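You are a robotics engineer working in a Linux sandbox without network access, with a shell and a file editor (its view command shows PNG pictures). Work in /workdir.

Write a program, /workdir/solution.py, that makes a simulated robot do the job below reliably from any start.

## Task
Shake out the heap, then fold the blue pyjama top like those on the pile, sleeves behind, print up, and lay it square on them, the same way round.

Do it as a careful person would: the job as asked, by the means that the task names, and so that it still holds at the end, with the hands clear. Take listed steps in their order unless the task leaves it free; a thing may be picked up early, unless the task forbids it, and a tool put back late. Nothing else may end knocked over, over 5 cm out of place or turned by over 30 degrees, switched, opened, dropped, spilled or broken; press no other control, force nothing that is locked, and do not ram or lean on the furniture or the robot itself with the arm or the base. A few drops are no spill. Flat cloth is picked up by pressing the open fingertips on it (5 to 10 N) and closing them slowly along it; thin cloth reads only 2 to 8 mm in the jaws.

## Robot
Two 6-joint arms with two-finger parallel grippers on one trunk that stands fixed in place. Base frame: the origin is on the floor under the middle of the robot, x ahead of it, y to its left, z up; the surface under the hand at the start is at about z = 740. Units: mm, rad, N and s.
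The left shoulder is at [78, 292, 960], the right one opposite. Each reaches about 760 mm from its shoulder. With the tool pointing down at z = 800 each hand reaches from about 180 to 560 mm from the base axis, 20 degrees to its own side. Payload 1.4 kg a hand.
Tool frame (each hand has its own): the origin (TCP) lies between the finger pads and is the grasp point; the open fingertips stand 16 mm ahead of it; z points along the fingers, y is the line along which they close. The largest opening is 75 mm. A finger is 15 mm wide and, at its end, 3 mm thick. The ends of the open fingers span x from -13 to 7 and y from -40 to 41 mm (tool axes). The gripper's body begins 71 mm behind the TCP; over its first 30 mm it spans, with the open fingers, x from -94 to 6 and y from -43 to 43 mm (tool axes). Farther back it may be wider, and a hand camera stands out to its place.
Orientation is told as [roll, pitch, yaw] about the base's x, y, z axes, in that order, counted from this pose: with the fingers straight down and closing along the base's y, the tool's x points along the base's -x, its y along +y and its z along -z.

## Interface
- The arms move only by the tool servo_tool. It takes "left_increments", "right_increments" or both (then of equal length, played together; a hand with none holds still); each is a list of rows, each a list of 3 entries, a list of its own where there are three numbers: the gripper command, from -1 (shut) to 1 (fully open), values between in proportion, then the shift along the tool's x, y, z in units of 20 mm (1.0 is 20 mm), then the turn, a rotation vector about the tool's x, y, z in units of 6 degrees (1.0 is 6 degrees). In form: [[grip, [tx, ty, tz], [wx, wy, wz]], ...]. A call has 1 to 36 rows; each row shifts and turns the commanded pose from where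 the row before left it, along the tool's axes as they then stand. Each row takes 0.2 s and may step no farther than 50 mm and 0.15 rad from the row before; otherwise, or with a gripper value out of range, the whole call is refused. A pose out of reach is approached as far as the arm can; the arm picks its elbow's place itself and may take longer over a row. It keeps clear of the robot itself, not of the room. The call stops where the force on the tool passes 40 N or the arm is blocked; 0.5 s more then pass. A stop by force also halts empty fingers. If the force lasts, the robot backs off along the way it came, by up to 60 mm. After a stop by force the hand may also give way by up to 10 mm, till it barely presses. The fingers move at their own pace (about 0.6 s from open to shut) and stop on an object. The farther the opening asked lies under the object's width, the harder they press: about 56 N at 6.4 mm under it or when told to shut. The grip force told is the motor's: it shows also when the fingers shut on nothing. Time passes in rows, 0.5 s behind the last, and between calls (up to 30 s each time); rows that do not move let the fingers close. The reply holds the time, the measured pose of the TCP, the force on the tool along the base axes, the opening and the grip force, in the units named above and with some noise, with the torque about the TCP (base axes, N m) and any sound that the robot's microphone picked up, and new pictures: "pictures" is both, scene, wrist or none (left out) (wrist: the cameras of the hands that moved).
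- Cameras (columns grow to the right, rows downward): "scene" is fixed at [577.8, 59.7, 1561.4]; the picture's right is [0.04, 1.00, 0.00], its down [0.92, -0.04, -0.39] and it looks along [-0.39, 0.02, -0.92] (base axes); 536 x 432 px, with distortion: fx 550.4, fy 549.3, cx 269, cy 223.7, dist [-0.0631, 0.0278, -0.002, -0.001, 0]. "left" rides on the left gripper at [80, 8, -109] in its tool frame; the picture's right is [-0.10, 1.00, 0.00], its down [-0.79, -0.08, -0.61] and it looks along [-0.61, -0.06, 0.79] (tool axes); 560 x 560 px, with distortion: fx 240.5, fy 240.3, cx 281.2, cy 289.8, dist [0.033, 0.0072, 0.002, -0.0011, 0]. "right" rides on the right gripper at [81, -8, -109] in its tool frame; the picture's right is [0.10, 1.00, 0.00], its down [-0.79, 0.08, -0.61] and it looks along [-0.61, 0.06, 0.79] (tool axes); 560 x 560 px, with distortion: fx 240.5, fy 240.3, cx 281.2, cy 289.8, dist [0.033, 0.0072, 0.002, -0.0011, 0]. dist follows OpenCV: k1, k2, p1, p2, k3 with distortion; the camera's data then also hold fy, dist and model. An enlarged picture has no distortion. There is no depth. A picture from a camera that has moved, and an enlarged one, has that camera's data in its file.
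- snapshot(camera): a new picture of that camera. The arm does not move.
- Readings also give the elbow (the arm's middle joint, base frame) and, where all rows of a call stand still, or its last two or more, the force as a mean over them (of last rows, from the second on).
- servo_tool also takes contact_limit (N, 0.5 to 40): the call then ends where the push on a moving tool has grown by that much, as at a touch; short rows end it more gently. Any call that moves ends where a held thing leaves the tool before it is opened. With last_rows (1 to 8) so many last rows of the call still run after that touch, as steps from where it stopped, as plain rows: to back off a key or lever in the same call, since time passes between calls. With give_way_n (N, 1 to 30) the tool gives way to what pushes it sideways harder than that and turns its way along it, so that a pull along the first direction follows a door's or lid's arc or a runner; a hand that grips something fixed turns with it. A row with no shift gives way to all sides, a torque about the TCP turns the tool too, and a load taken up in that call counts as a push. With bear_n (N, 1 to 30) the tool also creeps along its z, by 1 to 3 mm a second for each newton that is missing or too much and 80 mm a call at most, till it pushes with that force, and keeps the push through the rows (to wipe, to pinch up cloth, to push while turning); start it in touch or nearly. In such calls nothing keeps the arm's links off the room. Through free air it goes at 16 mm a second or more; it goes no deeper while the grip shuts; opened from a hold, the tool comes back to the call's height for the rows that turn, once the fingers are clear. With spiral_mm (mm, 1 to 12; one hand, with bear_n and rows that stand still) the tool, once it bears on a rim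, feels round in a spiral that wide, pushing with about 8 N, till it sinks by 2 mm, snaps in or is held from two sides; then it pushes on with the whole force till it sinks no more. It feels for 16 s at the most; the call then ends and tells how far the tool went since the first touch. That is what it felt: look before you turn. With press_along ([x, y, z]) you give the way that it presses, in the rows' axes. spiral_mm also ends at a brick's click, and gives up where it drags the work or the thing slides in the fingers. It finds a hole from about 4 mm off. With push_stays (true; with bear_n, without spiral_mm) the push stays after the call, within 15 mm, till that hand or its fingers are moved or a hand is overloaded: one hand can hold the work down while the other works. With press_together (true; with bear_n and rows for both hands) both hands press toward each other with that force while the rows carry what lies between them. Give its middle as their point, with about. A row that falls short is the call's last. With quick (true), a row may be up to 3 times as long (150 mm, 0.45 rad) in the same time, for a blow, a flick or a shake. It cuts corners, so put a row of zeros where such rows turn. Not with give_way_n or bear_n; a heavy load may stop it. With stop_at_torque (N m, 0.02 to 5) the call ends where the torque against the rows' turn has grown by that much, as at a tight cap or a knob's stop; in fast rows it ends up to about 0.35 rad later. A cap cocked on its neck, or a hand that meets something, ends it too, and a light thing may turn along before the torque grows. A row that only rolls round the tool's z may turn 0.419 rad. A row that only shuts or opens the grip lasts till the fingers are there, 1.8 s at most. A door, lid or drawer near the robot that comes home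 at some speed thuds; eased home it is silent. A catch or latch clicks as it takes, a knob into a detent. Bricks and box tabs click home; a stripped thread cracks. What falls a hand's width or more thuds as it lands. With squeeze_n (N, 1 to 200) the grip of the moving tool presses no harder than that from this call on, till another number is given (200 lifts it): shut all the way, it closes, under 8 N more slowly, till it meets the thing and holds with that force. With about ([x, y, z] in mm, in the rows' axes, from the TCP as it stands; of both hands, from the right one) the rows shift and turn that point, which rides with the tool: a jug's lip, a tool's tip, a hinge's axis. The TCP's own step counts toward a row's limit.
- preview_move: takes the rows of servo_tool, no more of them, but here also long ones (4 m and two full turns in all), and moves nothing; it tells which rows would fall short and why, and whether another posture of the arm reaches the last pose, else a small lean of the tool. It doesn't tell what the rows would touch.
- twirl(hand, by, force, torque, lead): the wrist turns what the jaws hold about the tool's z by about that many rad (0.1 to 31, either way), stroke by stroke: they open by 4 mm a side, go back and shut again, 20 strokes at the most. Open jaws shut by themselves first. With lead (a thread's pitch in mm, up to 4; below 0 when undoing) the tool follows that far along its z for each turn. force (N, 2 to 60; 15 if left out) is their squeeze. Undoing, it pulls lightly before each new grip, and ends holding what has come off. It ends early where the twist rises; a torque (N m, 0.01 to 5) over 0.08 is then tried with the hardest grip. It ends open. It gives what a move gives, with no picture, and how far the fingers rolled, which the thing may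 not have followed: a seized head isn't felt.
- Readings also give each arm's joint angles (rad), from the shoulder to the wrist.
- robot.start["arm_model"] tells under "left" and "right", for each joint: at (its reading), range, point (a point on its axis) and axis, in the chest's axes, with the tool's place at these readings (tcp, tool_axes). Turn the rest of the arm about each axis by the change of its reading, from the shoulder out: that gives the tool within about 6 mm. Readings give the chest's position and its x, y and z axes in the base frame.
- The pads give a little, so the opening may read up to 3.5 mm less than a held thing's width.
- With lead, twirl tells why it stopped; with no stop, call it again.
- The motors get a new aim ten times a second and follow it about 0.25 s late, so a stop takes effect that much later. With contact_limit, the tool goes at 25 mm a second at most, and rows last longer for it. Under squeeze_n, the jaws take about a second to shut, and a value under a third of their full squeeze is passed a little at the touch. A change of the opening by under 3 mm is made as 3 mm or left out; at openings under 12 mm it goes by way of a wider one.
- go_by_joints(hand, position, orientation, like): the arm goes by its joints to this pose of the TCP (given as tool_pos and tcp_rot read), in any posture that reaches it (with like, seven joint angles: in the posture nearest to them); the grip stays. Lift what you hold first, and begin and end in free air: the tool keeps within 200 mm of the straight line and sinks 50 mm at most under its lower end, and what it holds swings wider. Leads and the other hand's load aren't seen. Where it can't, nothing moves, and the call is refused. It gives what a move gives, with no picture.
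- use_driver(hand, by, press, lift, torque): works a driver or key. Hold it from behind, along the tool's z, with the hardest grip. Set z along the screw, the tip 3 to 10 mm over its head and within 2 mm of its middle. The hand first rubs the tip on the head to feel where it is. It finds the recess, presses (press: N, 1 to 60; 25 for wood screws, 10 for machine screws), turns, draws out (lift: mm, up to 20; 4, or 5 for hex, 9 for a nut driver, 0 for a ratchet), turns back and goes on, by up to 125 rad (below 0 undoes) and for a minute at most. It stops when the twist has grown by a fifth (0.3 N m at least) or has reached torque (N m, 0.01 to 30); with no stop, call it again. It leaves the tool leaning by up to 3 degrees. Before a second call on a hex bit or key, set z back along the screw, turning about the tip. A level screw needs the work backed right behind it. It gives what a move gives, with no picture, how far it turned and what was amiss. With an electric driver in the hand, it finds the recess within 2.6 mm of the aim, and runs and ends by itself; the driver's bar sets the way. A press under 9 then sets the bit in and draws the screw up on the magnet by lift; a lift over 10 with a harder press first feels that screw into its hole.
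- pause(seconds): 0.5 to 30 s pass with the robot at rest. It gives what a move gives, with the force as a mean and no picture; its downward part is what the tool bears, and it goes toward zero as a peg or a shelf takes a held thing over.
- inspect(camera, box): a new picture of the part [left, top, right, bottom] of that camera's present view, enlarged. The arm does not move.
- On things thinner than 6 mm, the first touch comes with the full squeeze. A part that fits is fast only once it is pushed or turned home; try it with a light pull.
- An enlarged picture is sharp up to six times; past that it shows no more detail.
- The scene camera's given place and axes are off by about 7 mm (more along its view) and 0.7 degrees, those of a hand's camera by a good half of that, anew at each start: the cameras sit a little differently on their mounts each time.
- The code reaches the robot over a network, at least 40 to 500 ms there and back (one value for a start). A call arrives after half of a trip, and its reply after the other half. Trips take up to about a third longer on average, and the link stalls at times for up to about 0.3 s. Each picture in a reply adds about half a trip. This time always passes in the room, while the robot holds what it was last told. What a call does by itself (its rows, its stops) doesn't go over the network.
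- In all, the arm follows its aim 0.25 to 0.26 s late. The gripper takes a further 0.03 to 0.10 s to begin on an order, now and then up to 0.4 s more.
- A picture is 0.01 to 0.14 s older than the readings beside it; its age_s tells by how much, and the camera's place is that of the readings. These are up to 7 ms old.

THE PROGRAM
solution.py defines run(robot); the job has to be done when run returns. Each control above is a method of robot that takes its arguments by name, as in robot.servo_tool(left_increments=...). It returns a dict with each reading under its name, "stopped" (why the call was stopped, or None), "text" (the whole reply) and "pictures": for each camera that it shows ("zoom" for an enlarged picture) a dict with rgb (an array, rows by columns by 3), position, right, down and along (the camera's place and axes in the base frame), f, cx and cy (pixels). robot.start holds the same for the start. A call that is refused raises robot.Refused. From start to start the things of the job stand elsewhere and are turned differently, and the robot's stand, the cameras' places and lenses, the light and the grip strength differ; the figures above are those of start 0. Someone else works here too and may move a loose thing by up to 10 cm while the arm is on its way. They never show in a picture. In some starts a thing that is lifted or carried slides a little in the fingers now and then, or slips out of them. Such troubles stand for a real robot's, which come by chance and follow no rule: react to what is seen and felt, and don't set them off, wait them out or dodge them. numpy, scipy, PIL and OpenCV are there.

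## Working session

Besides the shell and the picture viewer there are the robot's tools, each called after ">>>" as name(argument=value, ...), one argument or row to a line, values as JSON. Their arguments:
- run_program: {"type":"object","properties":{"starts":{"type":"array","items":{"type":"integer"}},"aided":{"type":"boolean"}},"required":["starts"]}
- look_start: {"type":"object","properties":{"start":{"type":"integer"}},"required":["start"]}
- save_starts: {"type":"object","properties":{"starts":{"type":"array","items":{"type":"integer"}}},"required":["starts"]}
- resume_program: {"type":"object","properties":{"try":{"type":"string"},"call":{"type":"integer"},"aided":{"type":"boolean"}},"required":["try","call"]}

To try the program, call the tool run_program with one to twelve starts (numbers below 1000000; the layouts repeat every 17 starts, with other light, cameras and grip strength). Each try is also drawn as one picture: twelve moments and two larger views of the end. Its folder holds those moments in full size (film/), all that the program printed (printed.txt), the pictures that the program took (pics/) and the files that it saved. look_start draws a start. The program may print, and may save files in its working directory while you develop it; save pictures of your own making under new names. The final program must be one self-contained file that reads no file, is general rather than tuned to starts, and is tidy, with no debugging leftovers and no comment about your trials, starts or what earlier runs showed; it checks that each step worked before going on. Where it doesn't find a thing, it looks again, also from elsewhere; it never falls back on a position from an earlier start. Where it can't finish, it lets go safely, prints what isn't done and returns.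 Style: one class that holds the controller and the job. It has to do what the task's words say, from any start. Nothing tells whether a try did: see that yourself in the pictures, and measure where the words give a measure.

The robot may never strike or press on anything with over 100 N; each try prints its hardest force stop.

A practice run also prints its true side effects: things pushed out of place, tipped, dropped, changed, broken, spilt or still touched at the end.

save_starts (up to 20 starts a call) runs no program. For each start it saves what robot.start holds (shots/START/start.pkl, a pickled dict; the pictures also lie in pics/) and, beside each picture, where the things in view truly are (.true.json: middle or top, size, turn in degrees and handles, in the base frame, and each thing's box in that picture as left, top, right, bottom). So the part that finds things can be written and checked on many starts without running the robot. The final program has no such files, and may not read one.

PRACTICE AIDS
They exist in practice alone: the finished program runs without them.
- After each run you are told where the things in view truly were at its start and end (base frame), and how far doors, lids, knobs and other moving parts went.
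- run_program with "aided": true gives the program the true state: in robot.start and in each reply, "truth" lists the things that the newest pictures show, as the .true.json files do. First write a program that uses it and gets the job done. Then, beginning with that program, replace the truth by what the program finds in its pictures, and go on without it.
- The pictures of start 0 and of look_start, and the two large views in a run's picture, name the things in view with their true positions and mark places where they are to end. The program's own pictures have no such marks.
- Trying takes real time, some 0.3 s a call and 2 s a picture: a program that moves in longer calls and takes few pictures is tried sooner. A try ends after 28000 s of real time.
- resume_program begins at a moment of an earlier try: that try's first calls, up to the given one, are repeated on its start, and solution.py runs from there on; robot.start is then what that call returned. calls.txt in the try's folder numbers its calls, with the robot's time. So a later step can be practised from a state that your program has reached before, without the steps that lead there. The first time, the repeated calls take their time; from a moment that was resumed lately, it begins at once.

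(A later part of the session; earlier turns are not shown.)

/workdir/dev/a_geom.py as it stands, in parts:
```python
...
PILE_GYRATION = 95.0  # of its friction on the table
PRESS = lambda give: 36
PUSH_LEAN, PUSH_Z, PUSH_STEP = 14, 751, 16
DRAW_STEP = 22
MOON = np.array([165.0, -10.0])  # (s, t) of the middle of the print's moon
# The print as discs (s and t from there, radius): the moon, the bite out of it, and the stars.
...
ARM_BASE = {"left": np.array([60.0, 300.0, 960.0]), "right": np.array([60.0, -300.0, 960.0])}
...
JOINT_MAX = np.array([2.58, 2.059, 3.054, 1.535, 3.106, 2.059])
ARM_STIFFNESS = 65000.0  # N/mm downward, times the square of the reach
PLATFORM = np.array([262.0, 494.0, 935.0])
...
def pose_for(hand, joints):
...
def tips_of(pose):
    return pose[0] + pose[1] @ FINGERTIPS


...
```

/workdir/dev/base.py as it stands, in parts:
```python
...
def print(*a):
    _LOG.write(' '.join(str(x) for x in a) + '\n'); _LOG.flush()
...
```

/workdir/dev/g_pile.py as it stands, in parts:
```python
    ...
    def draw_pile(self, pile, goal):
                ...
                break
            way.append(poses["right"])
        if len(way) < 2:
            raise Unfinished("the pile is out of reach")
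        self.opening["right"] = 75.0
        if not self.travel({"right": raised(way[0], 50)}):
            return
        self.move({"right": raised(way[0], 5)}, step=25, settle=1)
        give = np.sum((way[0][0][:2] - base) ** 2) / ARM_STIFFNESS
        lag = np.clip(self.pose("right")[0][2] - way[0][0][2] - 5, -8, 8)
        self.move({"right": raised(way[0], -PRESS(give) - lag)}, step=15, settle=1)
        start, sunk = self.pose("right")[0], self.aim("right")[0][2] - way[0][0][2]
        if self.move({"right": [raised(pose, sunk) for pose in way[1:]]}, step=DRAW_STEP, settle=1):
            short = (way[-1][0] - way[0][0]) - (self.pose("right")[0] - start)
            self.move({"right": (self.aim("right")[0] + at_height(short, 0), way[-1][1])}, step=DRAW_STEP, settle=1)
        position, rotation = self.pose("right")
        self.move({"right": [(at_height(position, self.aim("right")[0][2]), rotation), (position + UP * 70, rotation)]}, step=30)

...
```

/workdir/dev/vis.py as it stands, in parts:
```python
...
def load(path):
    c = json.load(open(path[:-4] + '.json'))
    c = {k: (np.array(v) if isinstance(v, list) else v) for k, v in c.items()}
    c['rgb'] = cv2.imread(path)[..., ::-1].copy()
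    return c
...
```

>>> run_program(
  starts=[3,4,5,6,8,10],
  aided=true,
)

```text
start 3: the program ran to its end; ended at 128 s after 82 calls; force stops 0; side effects: none; picture: runs/027_start3/film.png
truly, at the start (base frame, mm): blue pyjama top middle [360.0, 139.0, 771.0], its own corners (two of the hem, then the upper outer ends) [[291.0, 101.0, 741.0], [354.0, 139.0, 742.0], [447.0, 66.0, 741.0], [280.0, 186.0, 741.0]], the middle of its top edge [447.0, 151.0, 745.0], 21% lying open
truly, at the end (base frame, mm): blue pyjama top middle [360.0, 139.0, 771.0], its own corners (two of the hem, then the upper outer ends) [[291.0, 101.0, 741.0], [354.0, 139.0, 742.0], [447.0, 66.0, 741.0], [280.0, 186.0, 741.0]], the middle of its top edge [447.0, 151.0, 745.0], 21% lying open; folded orange pyjama top middle [375.0, -511.0, 771.0], turned -121.0 degrees; folded green pyjama top middle [374.0, -502.0, 750.0], turned -124.0 degrees

start 4: the program ran to its end; ended at 112 s after 82 calls; force stops 0; side effects: none; picture: runs/027_start4/film.png
truly, at the start (base frame, mm): blue pyjama top middle [475.0, 56.0, 771.0], its own corners (two of the hem, then the upper outer ends) [[398.0, 42.0, 741.0], [470.0, 58.0, 742.0], [536.0, -40.0, 741.0], [414.0, 126.0, 741.0]], the middle of its top edge [562.0, 40.0, 745.0], 21% lying open
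truly, at the end (base frame, mm): blue pyjama top middle [475.0, 56.0, 771.0], its own corners (two of the hem, then the upper outer ends) [[398.0, 42.0, 741.0], [470.0, 58.0, 742.0], [536.0, -40.0, 741.0], [414.0, 126.0, 741.0]], the middle of its top edge [562.0, 40.0, 745.0], 21% lying open; folded orange pyjama top middle [423.0, -600.0, 771.0], turned -116.0 degrees

start 5: the program ran to its end; ended at 129 s after 82 calls; force stops 0; side effects: none; picture: runs/027_start5/film.png
truly, at the start (base frame, mm): blue pyjama top middle [436.0, 78.0, 771.0], its own corners (two of the hem, then the upper outer ends) [[358.0, 70.0, 741.0], [431.0, 80.0, 742.0], [488.0, -23.0, 741.0], [381.0, 153.0, 741.0]], the middle of its top edge [521.0, 55.0, 745.0], 20% lying open
truly, at the end (base frame, mm): blue pyjama top middle [436.0, 78.0, 771.0], its own corners (two of the hem, then the upper outer ends) [[358.0, 70.0, 741.0], [431.0, 80.0, 742.0], [488.0, -23.0, 741.0], [381.0, 153.0, 741.0]], the middle of its top edge [521.0, 55.0, 745.0], 20% lying open; folded orange pyjama top middle [341.0, -684.0, 771.0], turned -100.0 degrees; folded green pyjama top middle [339.0, -686.0, 750.0], turned -102.0 degrees

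start 6: the program ran to its end; ended at 108 s after 82 calls; force stops 0; side effects: none; picture: runs/027_start6/film.png
truly, at the start (base frame, mm): blue pyjama top middle [521.0, 175.0, 771.0], its own corners (two of the hem, then the upper outer ends) [[443.0, 182.0, 741.0], [516.0, 178.0, 742.0], [553.0, 66.0, 741.0], [481.0, 259.0, 741.0]], the middle of its top edge [600.0, 136.0, 745.0], 21% lying open
truly, at the end (base frame, mm): blue pyjama top middle [521.0, 175.0, 771.0], its own corners (two of the hem, then the upper outer ends) [[443.0, 182.0, 741.0], [516.0, 178.0, 742.0], [553.0, 66.0, 741.0], [481.0, 259.0, 741.0]], the middle of its top edge [600.0, 136.0, 745.0], 21% lying open; folded orange pyjama top middle [440.0, -460.0, 771.0], turned -86.0 degrees; folded green pyjama top middle [440.0, -455.0, 750.0], turned -89.0 degrees

start 8: the program ran to its end; ended at 107 s after 82 calls; force stops 0; side effects: none; picture: runs/027_start8/film.png
truly, at the start (base frame, mm): blue pyjama top middle [493.0, 34.0, 771.0], its own corners (two of the hem, then the upper outer ends) [[421.0, 4.0, 741.0], [488.0, 35.0, 742.0], [572.0, -48.0, 741.0], [419.0, 90.0, 741.0]], the middle of its top edge [582.0, 36.0, 745.0], 21% lying open
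truly, at the end (base frame, mm): blue pyjama top middle [493.0, 34.0, 771.0], its own corners (two of the hem, then the upper outer ends) [[421.0, 4.0, 741.0], [488.0, 35.0, 742.0], [572.0, -48.0, 741.0], [419.0, 90.0, 741.0]], the middle of its top edge [582.0, 36.0, 745.0], 21% lying open; folded orange pyjama top middle [491.0, -574.0, 771.0], turned -64.0 degrees; folded green pyjama top middle [487.0, -574.0, 750.0], turned -66.0 degrees

start 10: the program ran to its end; ended at 120 s after 82 calls; force stops 0; side effects: none; picture: runs/027_start10/film.png
truly, at the start (base frame, mm): blue pyjama top middle [433.0, 95.0, 771.0], its own corners (two of the hem, then the upper outer ends) [[355.0, 85.0, 741.0], [427.0, 97.0, 742.0], [487.0, -5.0, 741.0], [376.0, 168.0, 741.0]], the middle of its top edge [519.0, 74.0, 745.0], 20% lying open
truly, at the end (base frame, mm): blue pyjama top middle [433.0, 95.0, 771.0], its own corners (two of the hem, then the upper outer ends) [[355.0, 85.0, 741.0], [427.0, 97.0, 742.0], [487.0, -5.0, 741.0], [376.0, 168.0, 741.0]], the middle of its top edge [519.0, 74.0, 745.0], 20% lying open; folded orange pyjama top middle [543.0, -655.0, 771.0], turned -72.0 degrees; folded green pyjama top middle [541.0, -649.0, 750.0], turned -75.0 degrees
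```

```bash
cd /workdir; cat > tmp/jf.py <<'E'
exec(open('/workdir/dev/off.py').read())
import matplotlib; matplotlib.use('Agg')
E
python3 -c "import matplotlib" ; cat > tmp/jf.py <<'E'
exec(open('/workdir/dev/off.py').read())
np.set_printoptions(precision=1, suppress=True, linewidth=220)
J=pickle.load(open('runs/027_start%s/J.pkl'%sys.argv[1],'rb')); last=J[0][0][0]
for rows,read,ja,ok in J[:45]:
    print('dq',((rows[-1]-last)*1000).round().astype(int),'\terr',((read-rows[-1])*1000).round().astype(int), '\tdz %.0f'%(tips_of(pose_for('right',read))-tips_of(pose_for('right',rows[-1])))[2], np.round(read,2).tolist()); last=rows[-1]
E
python3 tmp/jf.py 3
```

```text
dq [-1141  -376   703  -565   135  -227] 	err [-2 11 -8 13 -8  9] 	dz -2 [-0.43, -0.01, 2.1, 0.79, 1.72, -1.05]
dq [   0   97  160 -256    0    0] 	err [ -1 -15  -4  12  -7   8] 	dz 4 [-0.43, 0.06, 2.26, 0.53, 1.72, -1.05]
dq [  53   98 -112    7  -15  -52] 	err [ -1 -10  13   9   7   7] 	dz -0 [-0.37, 0.17, 2.17, 0.54, 1.72, -1.1]
dq [  44   98 -123   20  -12  -43] 	err [ -6 -10   8  -7  14  11] 	dz 2 [-0.34, 0.26, 2.04, 0.54, 1.72, -1.14]
dq [  37   99 -135   32  -11  -36] 	err [ -7  -6   5 -13  14  11] 	dz 2 [-0.3, 0.37, 1.9, 0.57, 1.7, -1.18]
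dq [  32  101 -149   44   -9  -30] 	err [ -8 -10  14 -19  13  12] 	dz 2 [-0.27, 0.46, 1.76, 0.61, 1.7, -1.21]
dq [  27  106 -166   57   -8  -26] 	err [ -6 -17  19 -18  14  11] 	dz 3 [-0.24, 0.56, 1.6, 0.66, 1.69, -1.24]
dq [0 0 0 0 0 0] 	err [ -6 -16  18 -17  14  12] 	dz 4 [-0.24, 0.56, 1.6, 0.67, 1.69, -1.24]
dq [   0  -58 -155  213    0    0] 	err [-2 15  7 -6 14  6] 	dz -8 [-0.24, 0.54, 1.43, 0.89, 1.69, -1.24]
dq [ 116  172 -288  427  211 1291] 	err [ -3 -16  13 -14  -9  -5] 	dz 2 [-0.12, 0.68, 1.15, 1.31, 1.88, 0.04]
dq [   0   35  181 -216    0    0] 	err [ -2 -17  -3  10  -9  -4] 	dz 7 [-0.12, 0.71, 1.32, 1.12, 1.88, 0.04]
dq [ 73  -8  14 -29   0 -76] 	err [ -2 -11  -1   9  -7   8] 	dz 4 [-0.05, 0.71, 1.33, 1.09, 1.88, -0.02]
dq [ 72   2  -3 -22  -2 -76] 	err [ -3 -13   4  11  -5  10] 	dz 4 [0.02, 0.71, 1.33, 1.07, 1.88, -0.1]
dq [ 71  12 -20 -15  -3 -75] 	err [ -2 -23  24   4   1   9] 	dz 4 [0.1, 0.71, 1.33, 1.04, 1.88, -0.18]
dq [ 70  22 -37  -7  -5 -73] 	err [ -2 -21  21   2   7   8] 	dz 4 [0.17, 0.74, 1.29, 1.04, 1.88, -0.25]
dq [ 67  32 -55   2  -6 -70] 	err [ -7 -18  18   1  11  13] 	dz 4 [0.23, 0.77, 1.24, 1.04, 1.88, -0.31]
dq [0 0 0 0 0 0] 	err [ -7 -18  18   1  11  13] 	dz 4 [0.23, 0.77, 1.24, 1.04, 1.88, -0.31]
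dq [   0  -25 -195  221    0    0] 	err [ -3   8  24 -20  11   9] 	dz -9 [0.23, 0.77, 1.05, 1.24, 1.88, -0.32]
dq [-951 -101  169   81   12  488] 	err [ -4  22 -24   2  -7  -4] 	dz -3 [-0.72, 0.68, 1.17, 1.34, 1.87, 0.16]
dq [   0   40  175 -215    0    0] 	err [ -2  -4 -22  15  -8  -2] 	dz 6 [-0.72, 0.7, 1.34, 1.14, 1.87, 0.16]
dq [ 74 -22  37 -39   3 -78] 	err [ -7  17 -13  19  -9  10] 	dz -3 [-0.65, 0.7, 1.39, 1.1, 1.87, 0.09]
dq [ 75 -12  21 -33   1 -79] 	err [-10  20 -12  16  -9  12] 	dz -5 [-0.58, 0.69, 1.41, 1.07, 1.88, 0.02]
dq [ 75  -3   5 -26  -1 -79] 	err [-6 12 -2 12 -7 12] 	dz -4 [-0.5, 0.68, 1.43, 1.04, 1.88, -0.06]
dq [ 74   7 -11 -20  -3 -78] 	err [-6  7  7 10 -4  9] 	dz -4 [-0.42, 0.68, 1.43, 1.02, 1.88, -0.14]
dq [ 73  16 -27 -12  -4 -76] 	err [-9 -6 17  9  2 12] 	dz -1 [-0.35, 0.68, 1.41, 1.0, 1.88, -0.22]
dq [0 0 0 0 0 0] 	err [-9 -8 19  7  2 11] 	dz -1 [-0.35, 0.68, 1.41, 1.0, 1.88, -0.22]
dq [   0  -42 -172  214    0    0] 	err [ -8  11  27 -20   1  11] 	dz -11 [-0.35, 0.66, 1.25, 1.19, 1.88, -0.22]
dq [ 377 -205  316 -108    1   11] 	err [-8  9 17 -7  7  8] 	dz -7 [0.02, 0.45, 1.55, 1.09, 1.88, -0.21]
dq [   0   63  154 -216    0    0] 	err [ -7 -16  10  -2   7   9] 	dz 4 [0.03, 0.49, 1.7, 0.88, 1.89, -0.21]
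dq [ 80  22 -33 -14  -6 -83] 	err [-10 -17  21   4  14  14] 	dz 2 [0.1, 0.51, 1.68, 0.87, 1.89, -0.29]
dq [ 76  31 -48  -6  -8 -79] 	err [ -7 -18  23  -1  11  11] 	dz 2 [0.18, 0.54, 1.63, 0.86, 1.88, -0.37]
dq [ 72  40 -64   2  -9 -74] 	err [ -6 -16  21  -3  13   9] 	dz 2 [0.25, 0.58, 1.57, 0.86, 1.87, -0.44]
dq [ 67  50 -80  12 -10 -69] 	err [ -6 -20  23 -14  12   8] 	dz 3 [0.32, 0.63, 1.49, 0.86, 1.86, -0.51]
dq [ 63  60 -99  23 -10 -64] 	err [ -9 -21  24 -19  12  11] 	dz 4 [0.38, 0.68, 1.39, 0.88, 1.85, -0.58]
dq [0 0 0 0 0 0] 	err [ -8 -23  25 -21  11  11] 	dz 4 [0.38, 0.68, 1.39, 0.88, 1.85, -0.58]
dq [   0  -40 -174  214    0    0] 	err [-10  12  24 -16  12  13] 	dz -10 [0.38, 0.68, 1.21, 1.1, 1.85, -0.57]
dq [-279 -472  681 -240  -24 -128] 	err [-4  6 -3 14 14 19] 	dz -1 [0.11, 0.2, 1.87, 0.89, 1.83, -0.7]
dq [   0   83  151 -234    0    0] 	err [ -4 -15  -7  17  14  16] 	dz 7 [0.11, 0.26, 2.02, 0.66, 1.83, -0.7]
dq [ 70  69 -93   7 -15 -71] 	err [-7 -9 15  6 14 14] 	dz -0 [0.17, 0.34, 1.94, 0.65, 1.81, -0.77]
dq [  62   75 -107   18  -14  -62] 	err [ -7 -17  24 -11  13  11] 	dz 1 [0.24, 0.4, 1.85, 0.65, 1.8, -0.84]
dq [  55   81 -122   29  -13  -54] 	err [ -9 -15  18 -18  12  13] 	dz 2 [0.29, 0.49, 1.72, 0.68, 1.78, -0.89]
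dq [  48   88 -139   41  -12  -48] 	err [ -9 -19  19 -16  13  13] 	dz 4 [0.34, 0.57, 1.58, 0.72, 1.77, -0.94]
dq [  43   97 -160   55  -11  -42] 	err [ -8 -25  26 -18  12  11] 	dz 6 [0.38, 0.66, 1.43, 0.77, 1.76, -0.98]
dq [0 0 0 0 0 0] 	err [ -7 -25  25 -17  12  11] 	dz 6 [0.38, 0.66, 1.43, 0.77, 1.76, -0.98]
dq [   0  -44 -169  213    0    0] 	err [ -7   8  33 -23  12  11] 	dz -12 [0.38, 0.65, 1.27, 0.98, 1.76, -0.98]Traceback (most recent call last):
  File "<string>", line 1, in <module>
    import matplotlib
ModuleNotFoundError: No module named 'matplotlib'
```

```bash
cd /workdir; cat > tmp/jf2.py <<'E'
exec(open('/workdir/dev/off.py').read())
np.set_printoptions(precision=1, suppress=True, linewidth=220)
def reach(q):
    u=np.pi/2-q[1]; p=pose_for('right',q)[0]; r=np.linalg.norm((p-ARM_BASE['right'])[:2]); return r/500, (r-20-264*np.cos(u))/300
def sim(J,p,load):
    q=J[0][1].copy(); out=[]
    for rows,read,ja,ok in J[1:]:
        for r in rows:
            d=p[:6].copy()
            if load: a,b=reach(r); d[1]*=1+p[12]*(a-1); d[2]*=1+p[13]*(b-1)
            q=np.clip(q,r-d+p[6:12],r+d+p[6:12])
        out.append((q.copy(),read,rows[-1]))
        q=read.copy() if 0 else q
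    return np.array(out)
for s in (3,4,5,6,8,10):
    J=pickle.load(open('runs/027_start%d/J.pkl'%s,'rb'))
    for load in (0,1):
        f=least_squares(lambda p:(lambda o:(o[:,0]-o[:,1]).ravel())(sim(J,p,load))*1000,np.r_[np.full(6,.012),np.zeros(8)],x_scale=np.r_[np.full(12,.01),1,1],diff_step=None,max_nfev=8)
        o=sim(J,f.x,load); z=np.array([[tips_of(pose_for('right',q))[2] for q in e] for e in o])
        print(s,load,'d',f.x[:6]*1000,'b',f.x[6:12]*1000,f.x[12:],'res',(o[:,0]-o[:,1]).std(0)*1000,'z raw %.1f+-%.1f model sd %.1f max %.1f'%((z[:,1]-z[:,2]).mean(),(z[:,1]-z[:,2]).std(),(z[:,1]-z[:,0]).std(),np.abs(z[:,1]-z[:,0]).max()))
E
OMP_NUM_THREADS=1 python3 tmp/jf2.py
```

```text
3 0 d [-144.7   14.4   11.6   12.1    9.4    6.5] b [140.1  -2.1   7.7  -3.8   1.8   4. ] [0. 0.] res [3.6 4.9 8.1 6.1 3.1 3. ] z raw 0.8+-4.7 model sd 1.2 max 3.6
3 1 d [ 2.6 16.8 14.2 12.1  9.4  6.5] b [-3.5 -2.1  6.9 -3.8  1.8  4. ] [0.7 0.8] res [2.7 4.8 8.1 6.1 3.1 3. ] z raw 0.8+-4.7 model sd 1.1 max 3.9
4 0 d [ 4.6 13.7 13.1 13.   9.7  8.5] b [-0.4 -3.   9.5 -2.6  0.7 -0.1] [0. 0.] res [1.7 5.  7.6 5.  2.4 2.2] z raw 0.0+-4.2 model sd 1.3 max 5.4
4 1 d [ 4.6 18.  16.9 13.   9.7  8.5] b [-0.4 -2.8  8.4 -2.6  0.7 -0.1] [1.2 1.8] res [1.7 4.3 7.1 5.  2.4 2.2] z raw 0.0+-4.2 model sd 1.5 max 6.9
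5 0 d [ 4.4 16.  11.4  8.8  8.4  8.6] b [-1.2  0.9  3.   0.5  1.2  1.2] [0. 0.] res [3.4 5.4 7.6 5.6 2.7 3.3] z raw 1.7+-4.6 model sd 1.8 max 10.9
5 1 d [ 4.3 18.2 12.3  8.8  8.1  8.6] b [-1.3  1.9  2.5  0.5  1.2  1.2] [0.5 0.4] res [3.4 5.3 7.6 5.6 2.7 3.3] z raw 1.7+-4.6 model sd 1.8 max 11.6
6 0 d [ 3.9 12.8 10.1 12.6  9.1  8.5] b [ 0.8 -2.2  5.   2.5 -1.6 -0.7] [0. 0.] res [2.  4.  4.2 3.2 2.1 2.1] z raw 0.1+-4.2 model sd 1.2 max 5.1
6 1 d [ 3.6 13.2 10.8 12.6  9.   8.3] b [ 0.8 -2.3  4.8  2.6 -1.6 -0.7] [0.1 0.3] res [2.  4.  4.1 3.2 2.1 2.1] z raw 0.1+-4.2 model sd 1.2 max 5.1
8 0 d [ 5.1 14.9 10.8 13.4 10.7  7.9] b [ 2.3 -3.6  8.2 -2.  -0.4 -1.9] [0. 0.] res [2.3 5.9 7.8 5.  2.7 3.1] z raw 1.3+-4.7 model sd 1.3 max 6.5
8 1 d [ 5.  19.3 13.9 13.4 10.7  7.9] b [ 2.4 -2.2  6.7 -2.  -0.4 -1.9] [1.1 1.5] res [2.3 5.3 7.4 5.  2.7 3.1] z raw 1.3+-4.7 model sd 1.3 max 5.3
10 0 d [-129.1   15.2   13.4   11.2   11.     8.5] b [132.2  -2.8   9.7  -3.2  -0.5  -3.4] [0. 0.] res [4.1 4.5 7.7 5.2 2.2 2.2] z raw -0.2+-4.7 model sd 1.6 max 10.1
10 1 d [ 3.9 18.9 16.1 11.2 11.   8.5] b [ 2.  -1.4  8.1 -3.2 -0.5 -3.4] [0.8 0.8] res [1.7 4.1 7.5 5.2 2.2 2.2] z raw -0.2+-4.7 model sd 1.7 max 11.4
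```

```bash
cd /workdir; cat tmp/dbg.py tmp/cols.py tmp/pushsim.py; grep -n -i "body" runs/026_start16/log.txt | head -3 | cut -c1-400; grep -n -B3 -m1 -i "body" runs/026_start16/log.txt | cut -c1-200
```

```text
exec(open('/workdir/dev/off.py').read())
LY=pickle.load(open('tmp/layouts.pkl','rb'))
k=int(sys.argv[1])
s,d=revive(f'tmp/sv{k}.pkl'); s.table=LY[k]['table']
for normal in (0,-45,-90,-135,180,135,90,45):
    print('normal',normal)
    for x in range(660,-160,-40):
        row=''
        for y in range(-60,-900,-40):
            p=np.array([x,y],float); r=np.linalg.norm(p-ARM_BASE['right'][:2])
            if r>700 or off_platform(p)<-10 or s.on_table(p)<10: row+=' '; continue
            out=azimuth('right',p); slant=(FINGER_SLANTS@unit(normal-out)).max(); wish=attitude(normal,PUSH_LEAN+slant,out-normal)
            c,f=s.arranged({'right':at_height(p,751)},{'right':wish},twist=30,lean=8,rises=(0,90)); pose=f['right']
            edges = np.c_[np.tan(np.radians(FINGER_SLANTS)), np.ones(4)] @ pose[1].T
            centres = spheres("right", pose, joints_for("right", pose))[:, :2]
            why='s' if np.isinf(c) else 'e' if (edges[:, :2] @ unit(normal) / edges[:, 2]).max() > 0.03 else 'w' if (s.off_walls(centres) - SPHERE_RADIUS).min() < 15 else ''
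            o=np.cos(np.radians(normal-out)); m=(r<min(595+140*o,650))&(r>220+30*o)&(off_platform(p-30*unit(normal))>20)&(min(s.off_walls(p-k*unit(normal)+45*unit(out)) for k in (0,120))>62)
            row+=(why.upper() if m else '.') if why else '#' if m else '+'
        print('%5d'%x,row)
L=open('/workdir/tmp/dbg.txt').read().split('\n'); n=22; B=[L[i*n:i*n+n] for i in range(8)]
for r in range(n): print(''.join((b[r] if i==0 or r==0 else b[r][5:]).ljust(27 if i==0 else 22) for i,b in enumerate(B)))
exec(open('/workdir/dev/off.py').read())
LY=pickle.load(open('tmp/layouts.pkl','rb')); rng=np.random.default_rng(int(sys.argv[2]))
for k in eval(sys.argv[1]):
    s,d=revive(f'tmp/sv{k}.pkl'); s.table=LY[k]['table']; h=LY[k]['home']; s.home=Frame(h,h[2]); t0=time.time(); s.plan_layout(); s.pile=s.pile_at; costs=s.pushes_home; t1=time.time()-t0; print(k,'pile',s.pile_at.origin,round(s.pile_at.heading),'half',s.halve_at.xy(114,0),round(s.halve_at.heading))
    pw=s.push_way; last=[]
    def rec(*a): last.append(a); return pw(*a)
    s.push_way=rec
    for rep in range(3):
      P=s.pile_at.moved(*rng.normal(0,(12,12,6))); log=[]
      for n in range(14):
        M=Frame(P.origin+rng.normal(0,4,2),P.heading+rng.normal(0,2)); last.clear(); p=s.next_push(M)
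        if not p: log.append(f'end({len(last)})'); break
        a,b=last[-1][:2]; v=(b-a)/np.linalg.norm(b-a); c=P.origin-a; rho=rng.uniform(75,125); ln=np.linalg.norm(b-a)+rng.normal(0,5); l=np.linalg.norm(c)
        f0=np.radians(wrap(bearing(c)-bearing(v))); f1=2*np.arctan(np.tan(f0/2)*np.exp(ln*l/(rho**2+l*l)))
        P=Frame(a+v*ln+l*unit(bearing(v)+np.degrees(f1)),P.heading+np.degrees(f1-f0))
        log.append(f"{len(last)-1 or ''}:{np.linalg.norm(b-a):.0f}>{np.linalg.norm(P.origin-s.home.origin):.0f}/{wrap(P.heading-s.home.heading):.0f}")
      print(k,'%.1f'%costs(np.array([[[*s.pile.origin,s.pile.heading]]]))[0,0],len(log)-1,' '.join(log),'cpu',round(t1))
142:t 186.2 real 282 ["right hand out of reach, approached as far as the arm can: row 7 (row 7: the arm would meet the robot's body; short by 1.0 mm and 0.052 rad)"] | r [ 115 -539  767] e[ 3  3 -1] F[ 0 -1  0] g0.0
152:t 199.4 real 297 ["right hand out of reach, approached as far as the arm can: row 7 (row 7: the arm would meet the robot's body; short by 3.0 mm and 0.14 rad)"] | r [ 124 -557  766] e[ 3 -1  1] F[ 3 -2 -1] g0.0
162:t 213.7 real 313 ["right hand out of reach, approached as far as the arm can: row 9 (row 9: the arm would meet the robot's body; short by 1.0 mm and 0.07 rad)"] | r [ 114 -540  767] e[4 1 1] F[-1 -1  1] g0.0
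139-push to [  33.1 -680.4] -40
140-t 182.5 real 279  | r [ 134 -532  858] e[-3  2 -1] F[ 1 -3  1] g0.0
141-t 184.2 real 281  | r [ 134 -532  770] e[-1 -2  5] F[-1  0  2] g0.0
142:t 186.2 real 282 ["right hand out of reach, approached as far as the arm can: row 7 (row 7: the arm would meet the robot's body; short by 1.0 mm and 0.052 rad)"] | r [ 115 -539  767] e[ 3  3 -1] F
```

```bash
cd /workdir; python3 - <<'E'
import re
p='dev/a_geom.py'; s=open(p).read()
s=s.replace("PRESS = lambda give: 36\nPUSH_LEAN, PUSH_Z, PUSH_STEP = 14, 751, 16\nDRAW_STEP = 22\n","PUSH_LEAN, PUSH_Z, PUSH_STEP = 6, 748, 16\n")
s=s.replace("ARM_STIFFNESS =","JOINT_LAG = np.array([4.5, 15, 12, 12, 9.5, 8.3]) / 1000  # how far friction makes a joint trail its command\nJOINT_SAG = np.array([0, -2, 7, -1, 0, 0]) / 1000\nARM_STIFFNESS =")
open(p,'w').write(s)
p='dev/g_pile.py'; s=open(p).read()
s=s.replace("        give = np.sum((way[0][0][:2] - base) ** 2) / ARM_STIFFNESS\n","").replace("-PRESS(give) - lag","-36 - lag").replace("DRAW_STEP","22")
open(p,'w').write(s)
E
sed -i 's/at_height(p,751)/at_height(p,748)/; s/.min() < 15 else/.min() < -12 else/; s/unit(normal))>20)/unit(normal))>12)/; s/(0,120))>62)/(0,120))>55)/' tmp/dbg.py
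OMP_NUM_THREADS=1 python3 tmp/dbg.py 2 > tmp/dbg.txt; python3 tmp/cols.py
```

```text
normal 0                   normal -45            normal -90            normal -135           normal 180            normal 135            normal 90             normal 45             
  660 ########++.           ########+++           ..+++++#+++           ...........           ...........           ...+.......           ######++...           ########+..          
  620 #########++.          #########+++          +.+.#####+++          ......+++++.          ............          ..+++++.....          #######.+...          #########...         
  580 ##########+..         ##########++.         .+E#######++.         ...........++         .............         ++...........         ########+....         #########W...        
  540 ###########+..        ###########++.        .##########++.        .....EEEEEE..+        ..............        EEEEEEE.......        ########++....        ##########W...       
  500 ############+..       ############++.       E###########+..       ...E########...       ..+######++....       ########+......       #########+.....       ###########W...      
  460 #############+..      #############++.      #############+..      .###########W...      E#########++....      #########++.....      ##########......      ############W...     
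  420 ##############+..     ##############++.     ##############+..     #############W...     ###########+.....     ##########++.....     ###########......     #############W...    
  380 ###############+..    ###############++.    ###############+..    ##############W...    ############+.....    ###########++.....    ############......    ##############W...   
  340 ################+..   ################++.   ################+..   ###############W...   #############......   ############++.....   #############......   ###############W..+  
  300 ..........++#####+++  ######..E########+++  #################+..  ################W...  ##############......  #############++.....  ##############+.....  ####E..#E#######W..+ 
  260 ...........+######+++ ........++..######+++ ++++++++++++######+.. #################W... ###############...... ##############++..... +++++++++++####++.... ...++......#######.++
  220            +#######++            .#######++            .E######++            +######W..            +####.....            ####++....            #####++...            #######E.+
  180            +#########            .#########            .E########            +#######W.            +#####+++.            #####+....            ######+...            #######E..
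  140            +#########            .#########            .E########            +#########            +#######++            ######+...            #######...            #######E.+
  100            +#########            .+########            ..########            .#########            +########.            #######...            #######...            #######E.+
   60            +#######+.            .+########            ..########            .+########            +#########            #######E..            #######...            #######...
   20            +######.+.            .#########            ..########            .+########            +#########            #######E.+            #######...            ######+...
  -20            +#####+...            +#######W.            .E#######+            .########+            +########+            #######E.+            ######+...            #####++...
  -60            +####.....            +######W..            .E######++            .#######++            +#######++            #######E..            #####++...            ####++....
 -100            +###......            +#####W...            .E#####+..            .######+++            +######+++            #######..+            ####+.+...            ###++.....
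 -140            +##......             .###WW...             .E####+..             .#####++.             +#####+..             #####W..+             ###+.....             ##++..... 
```

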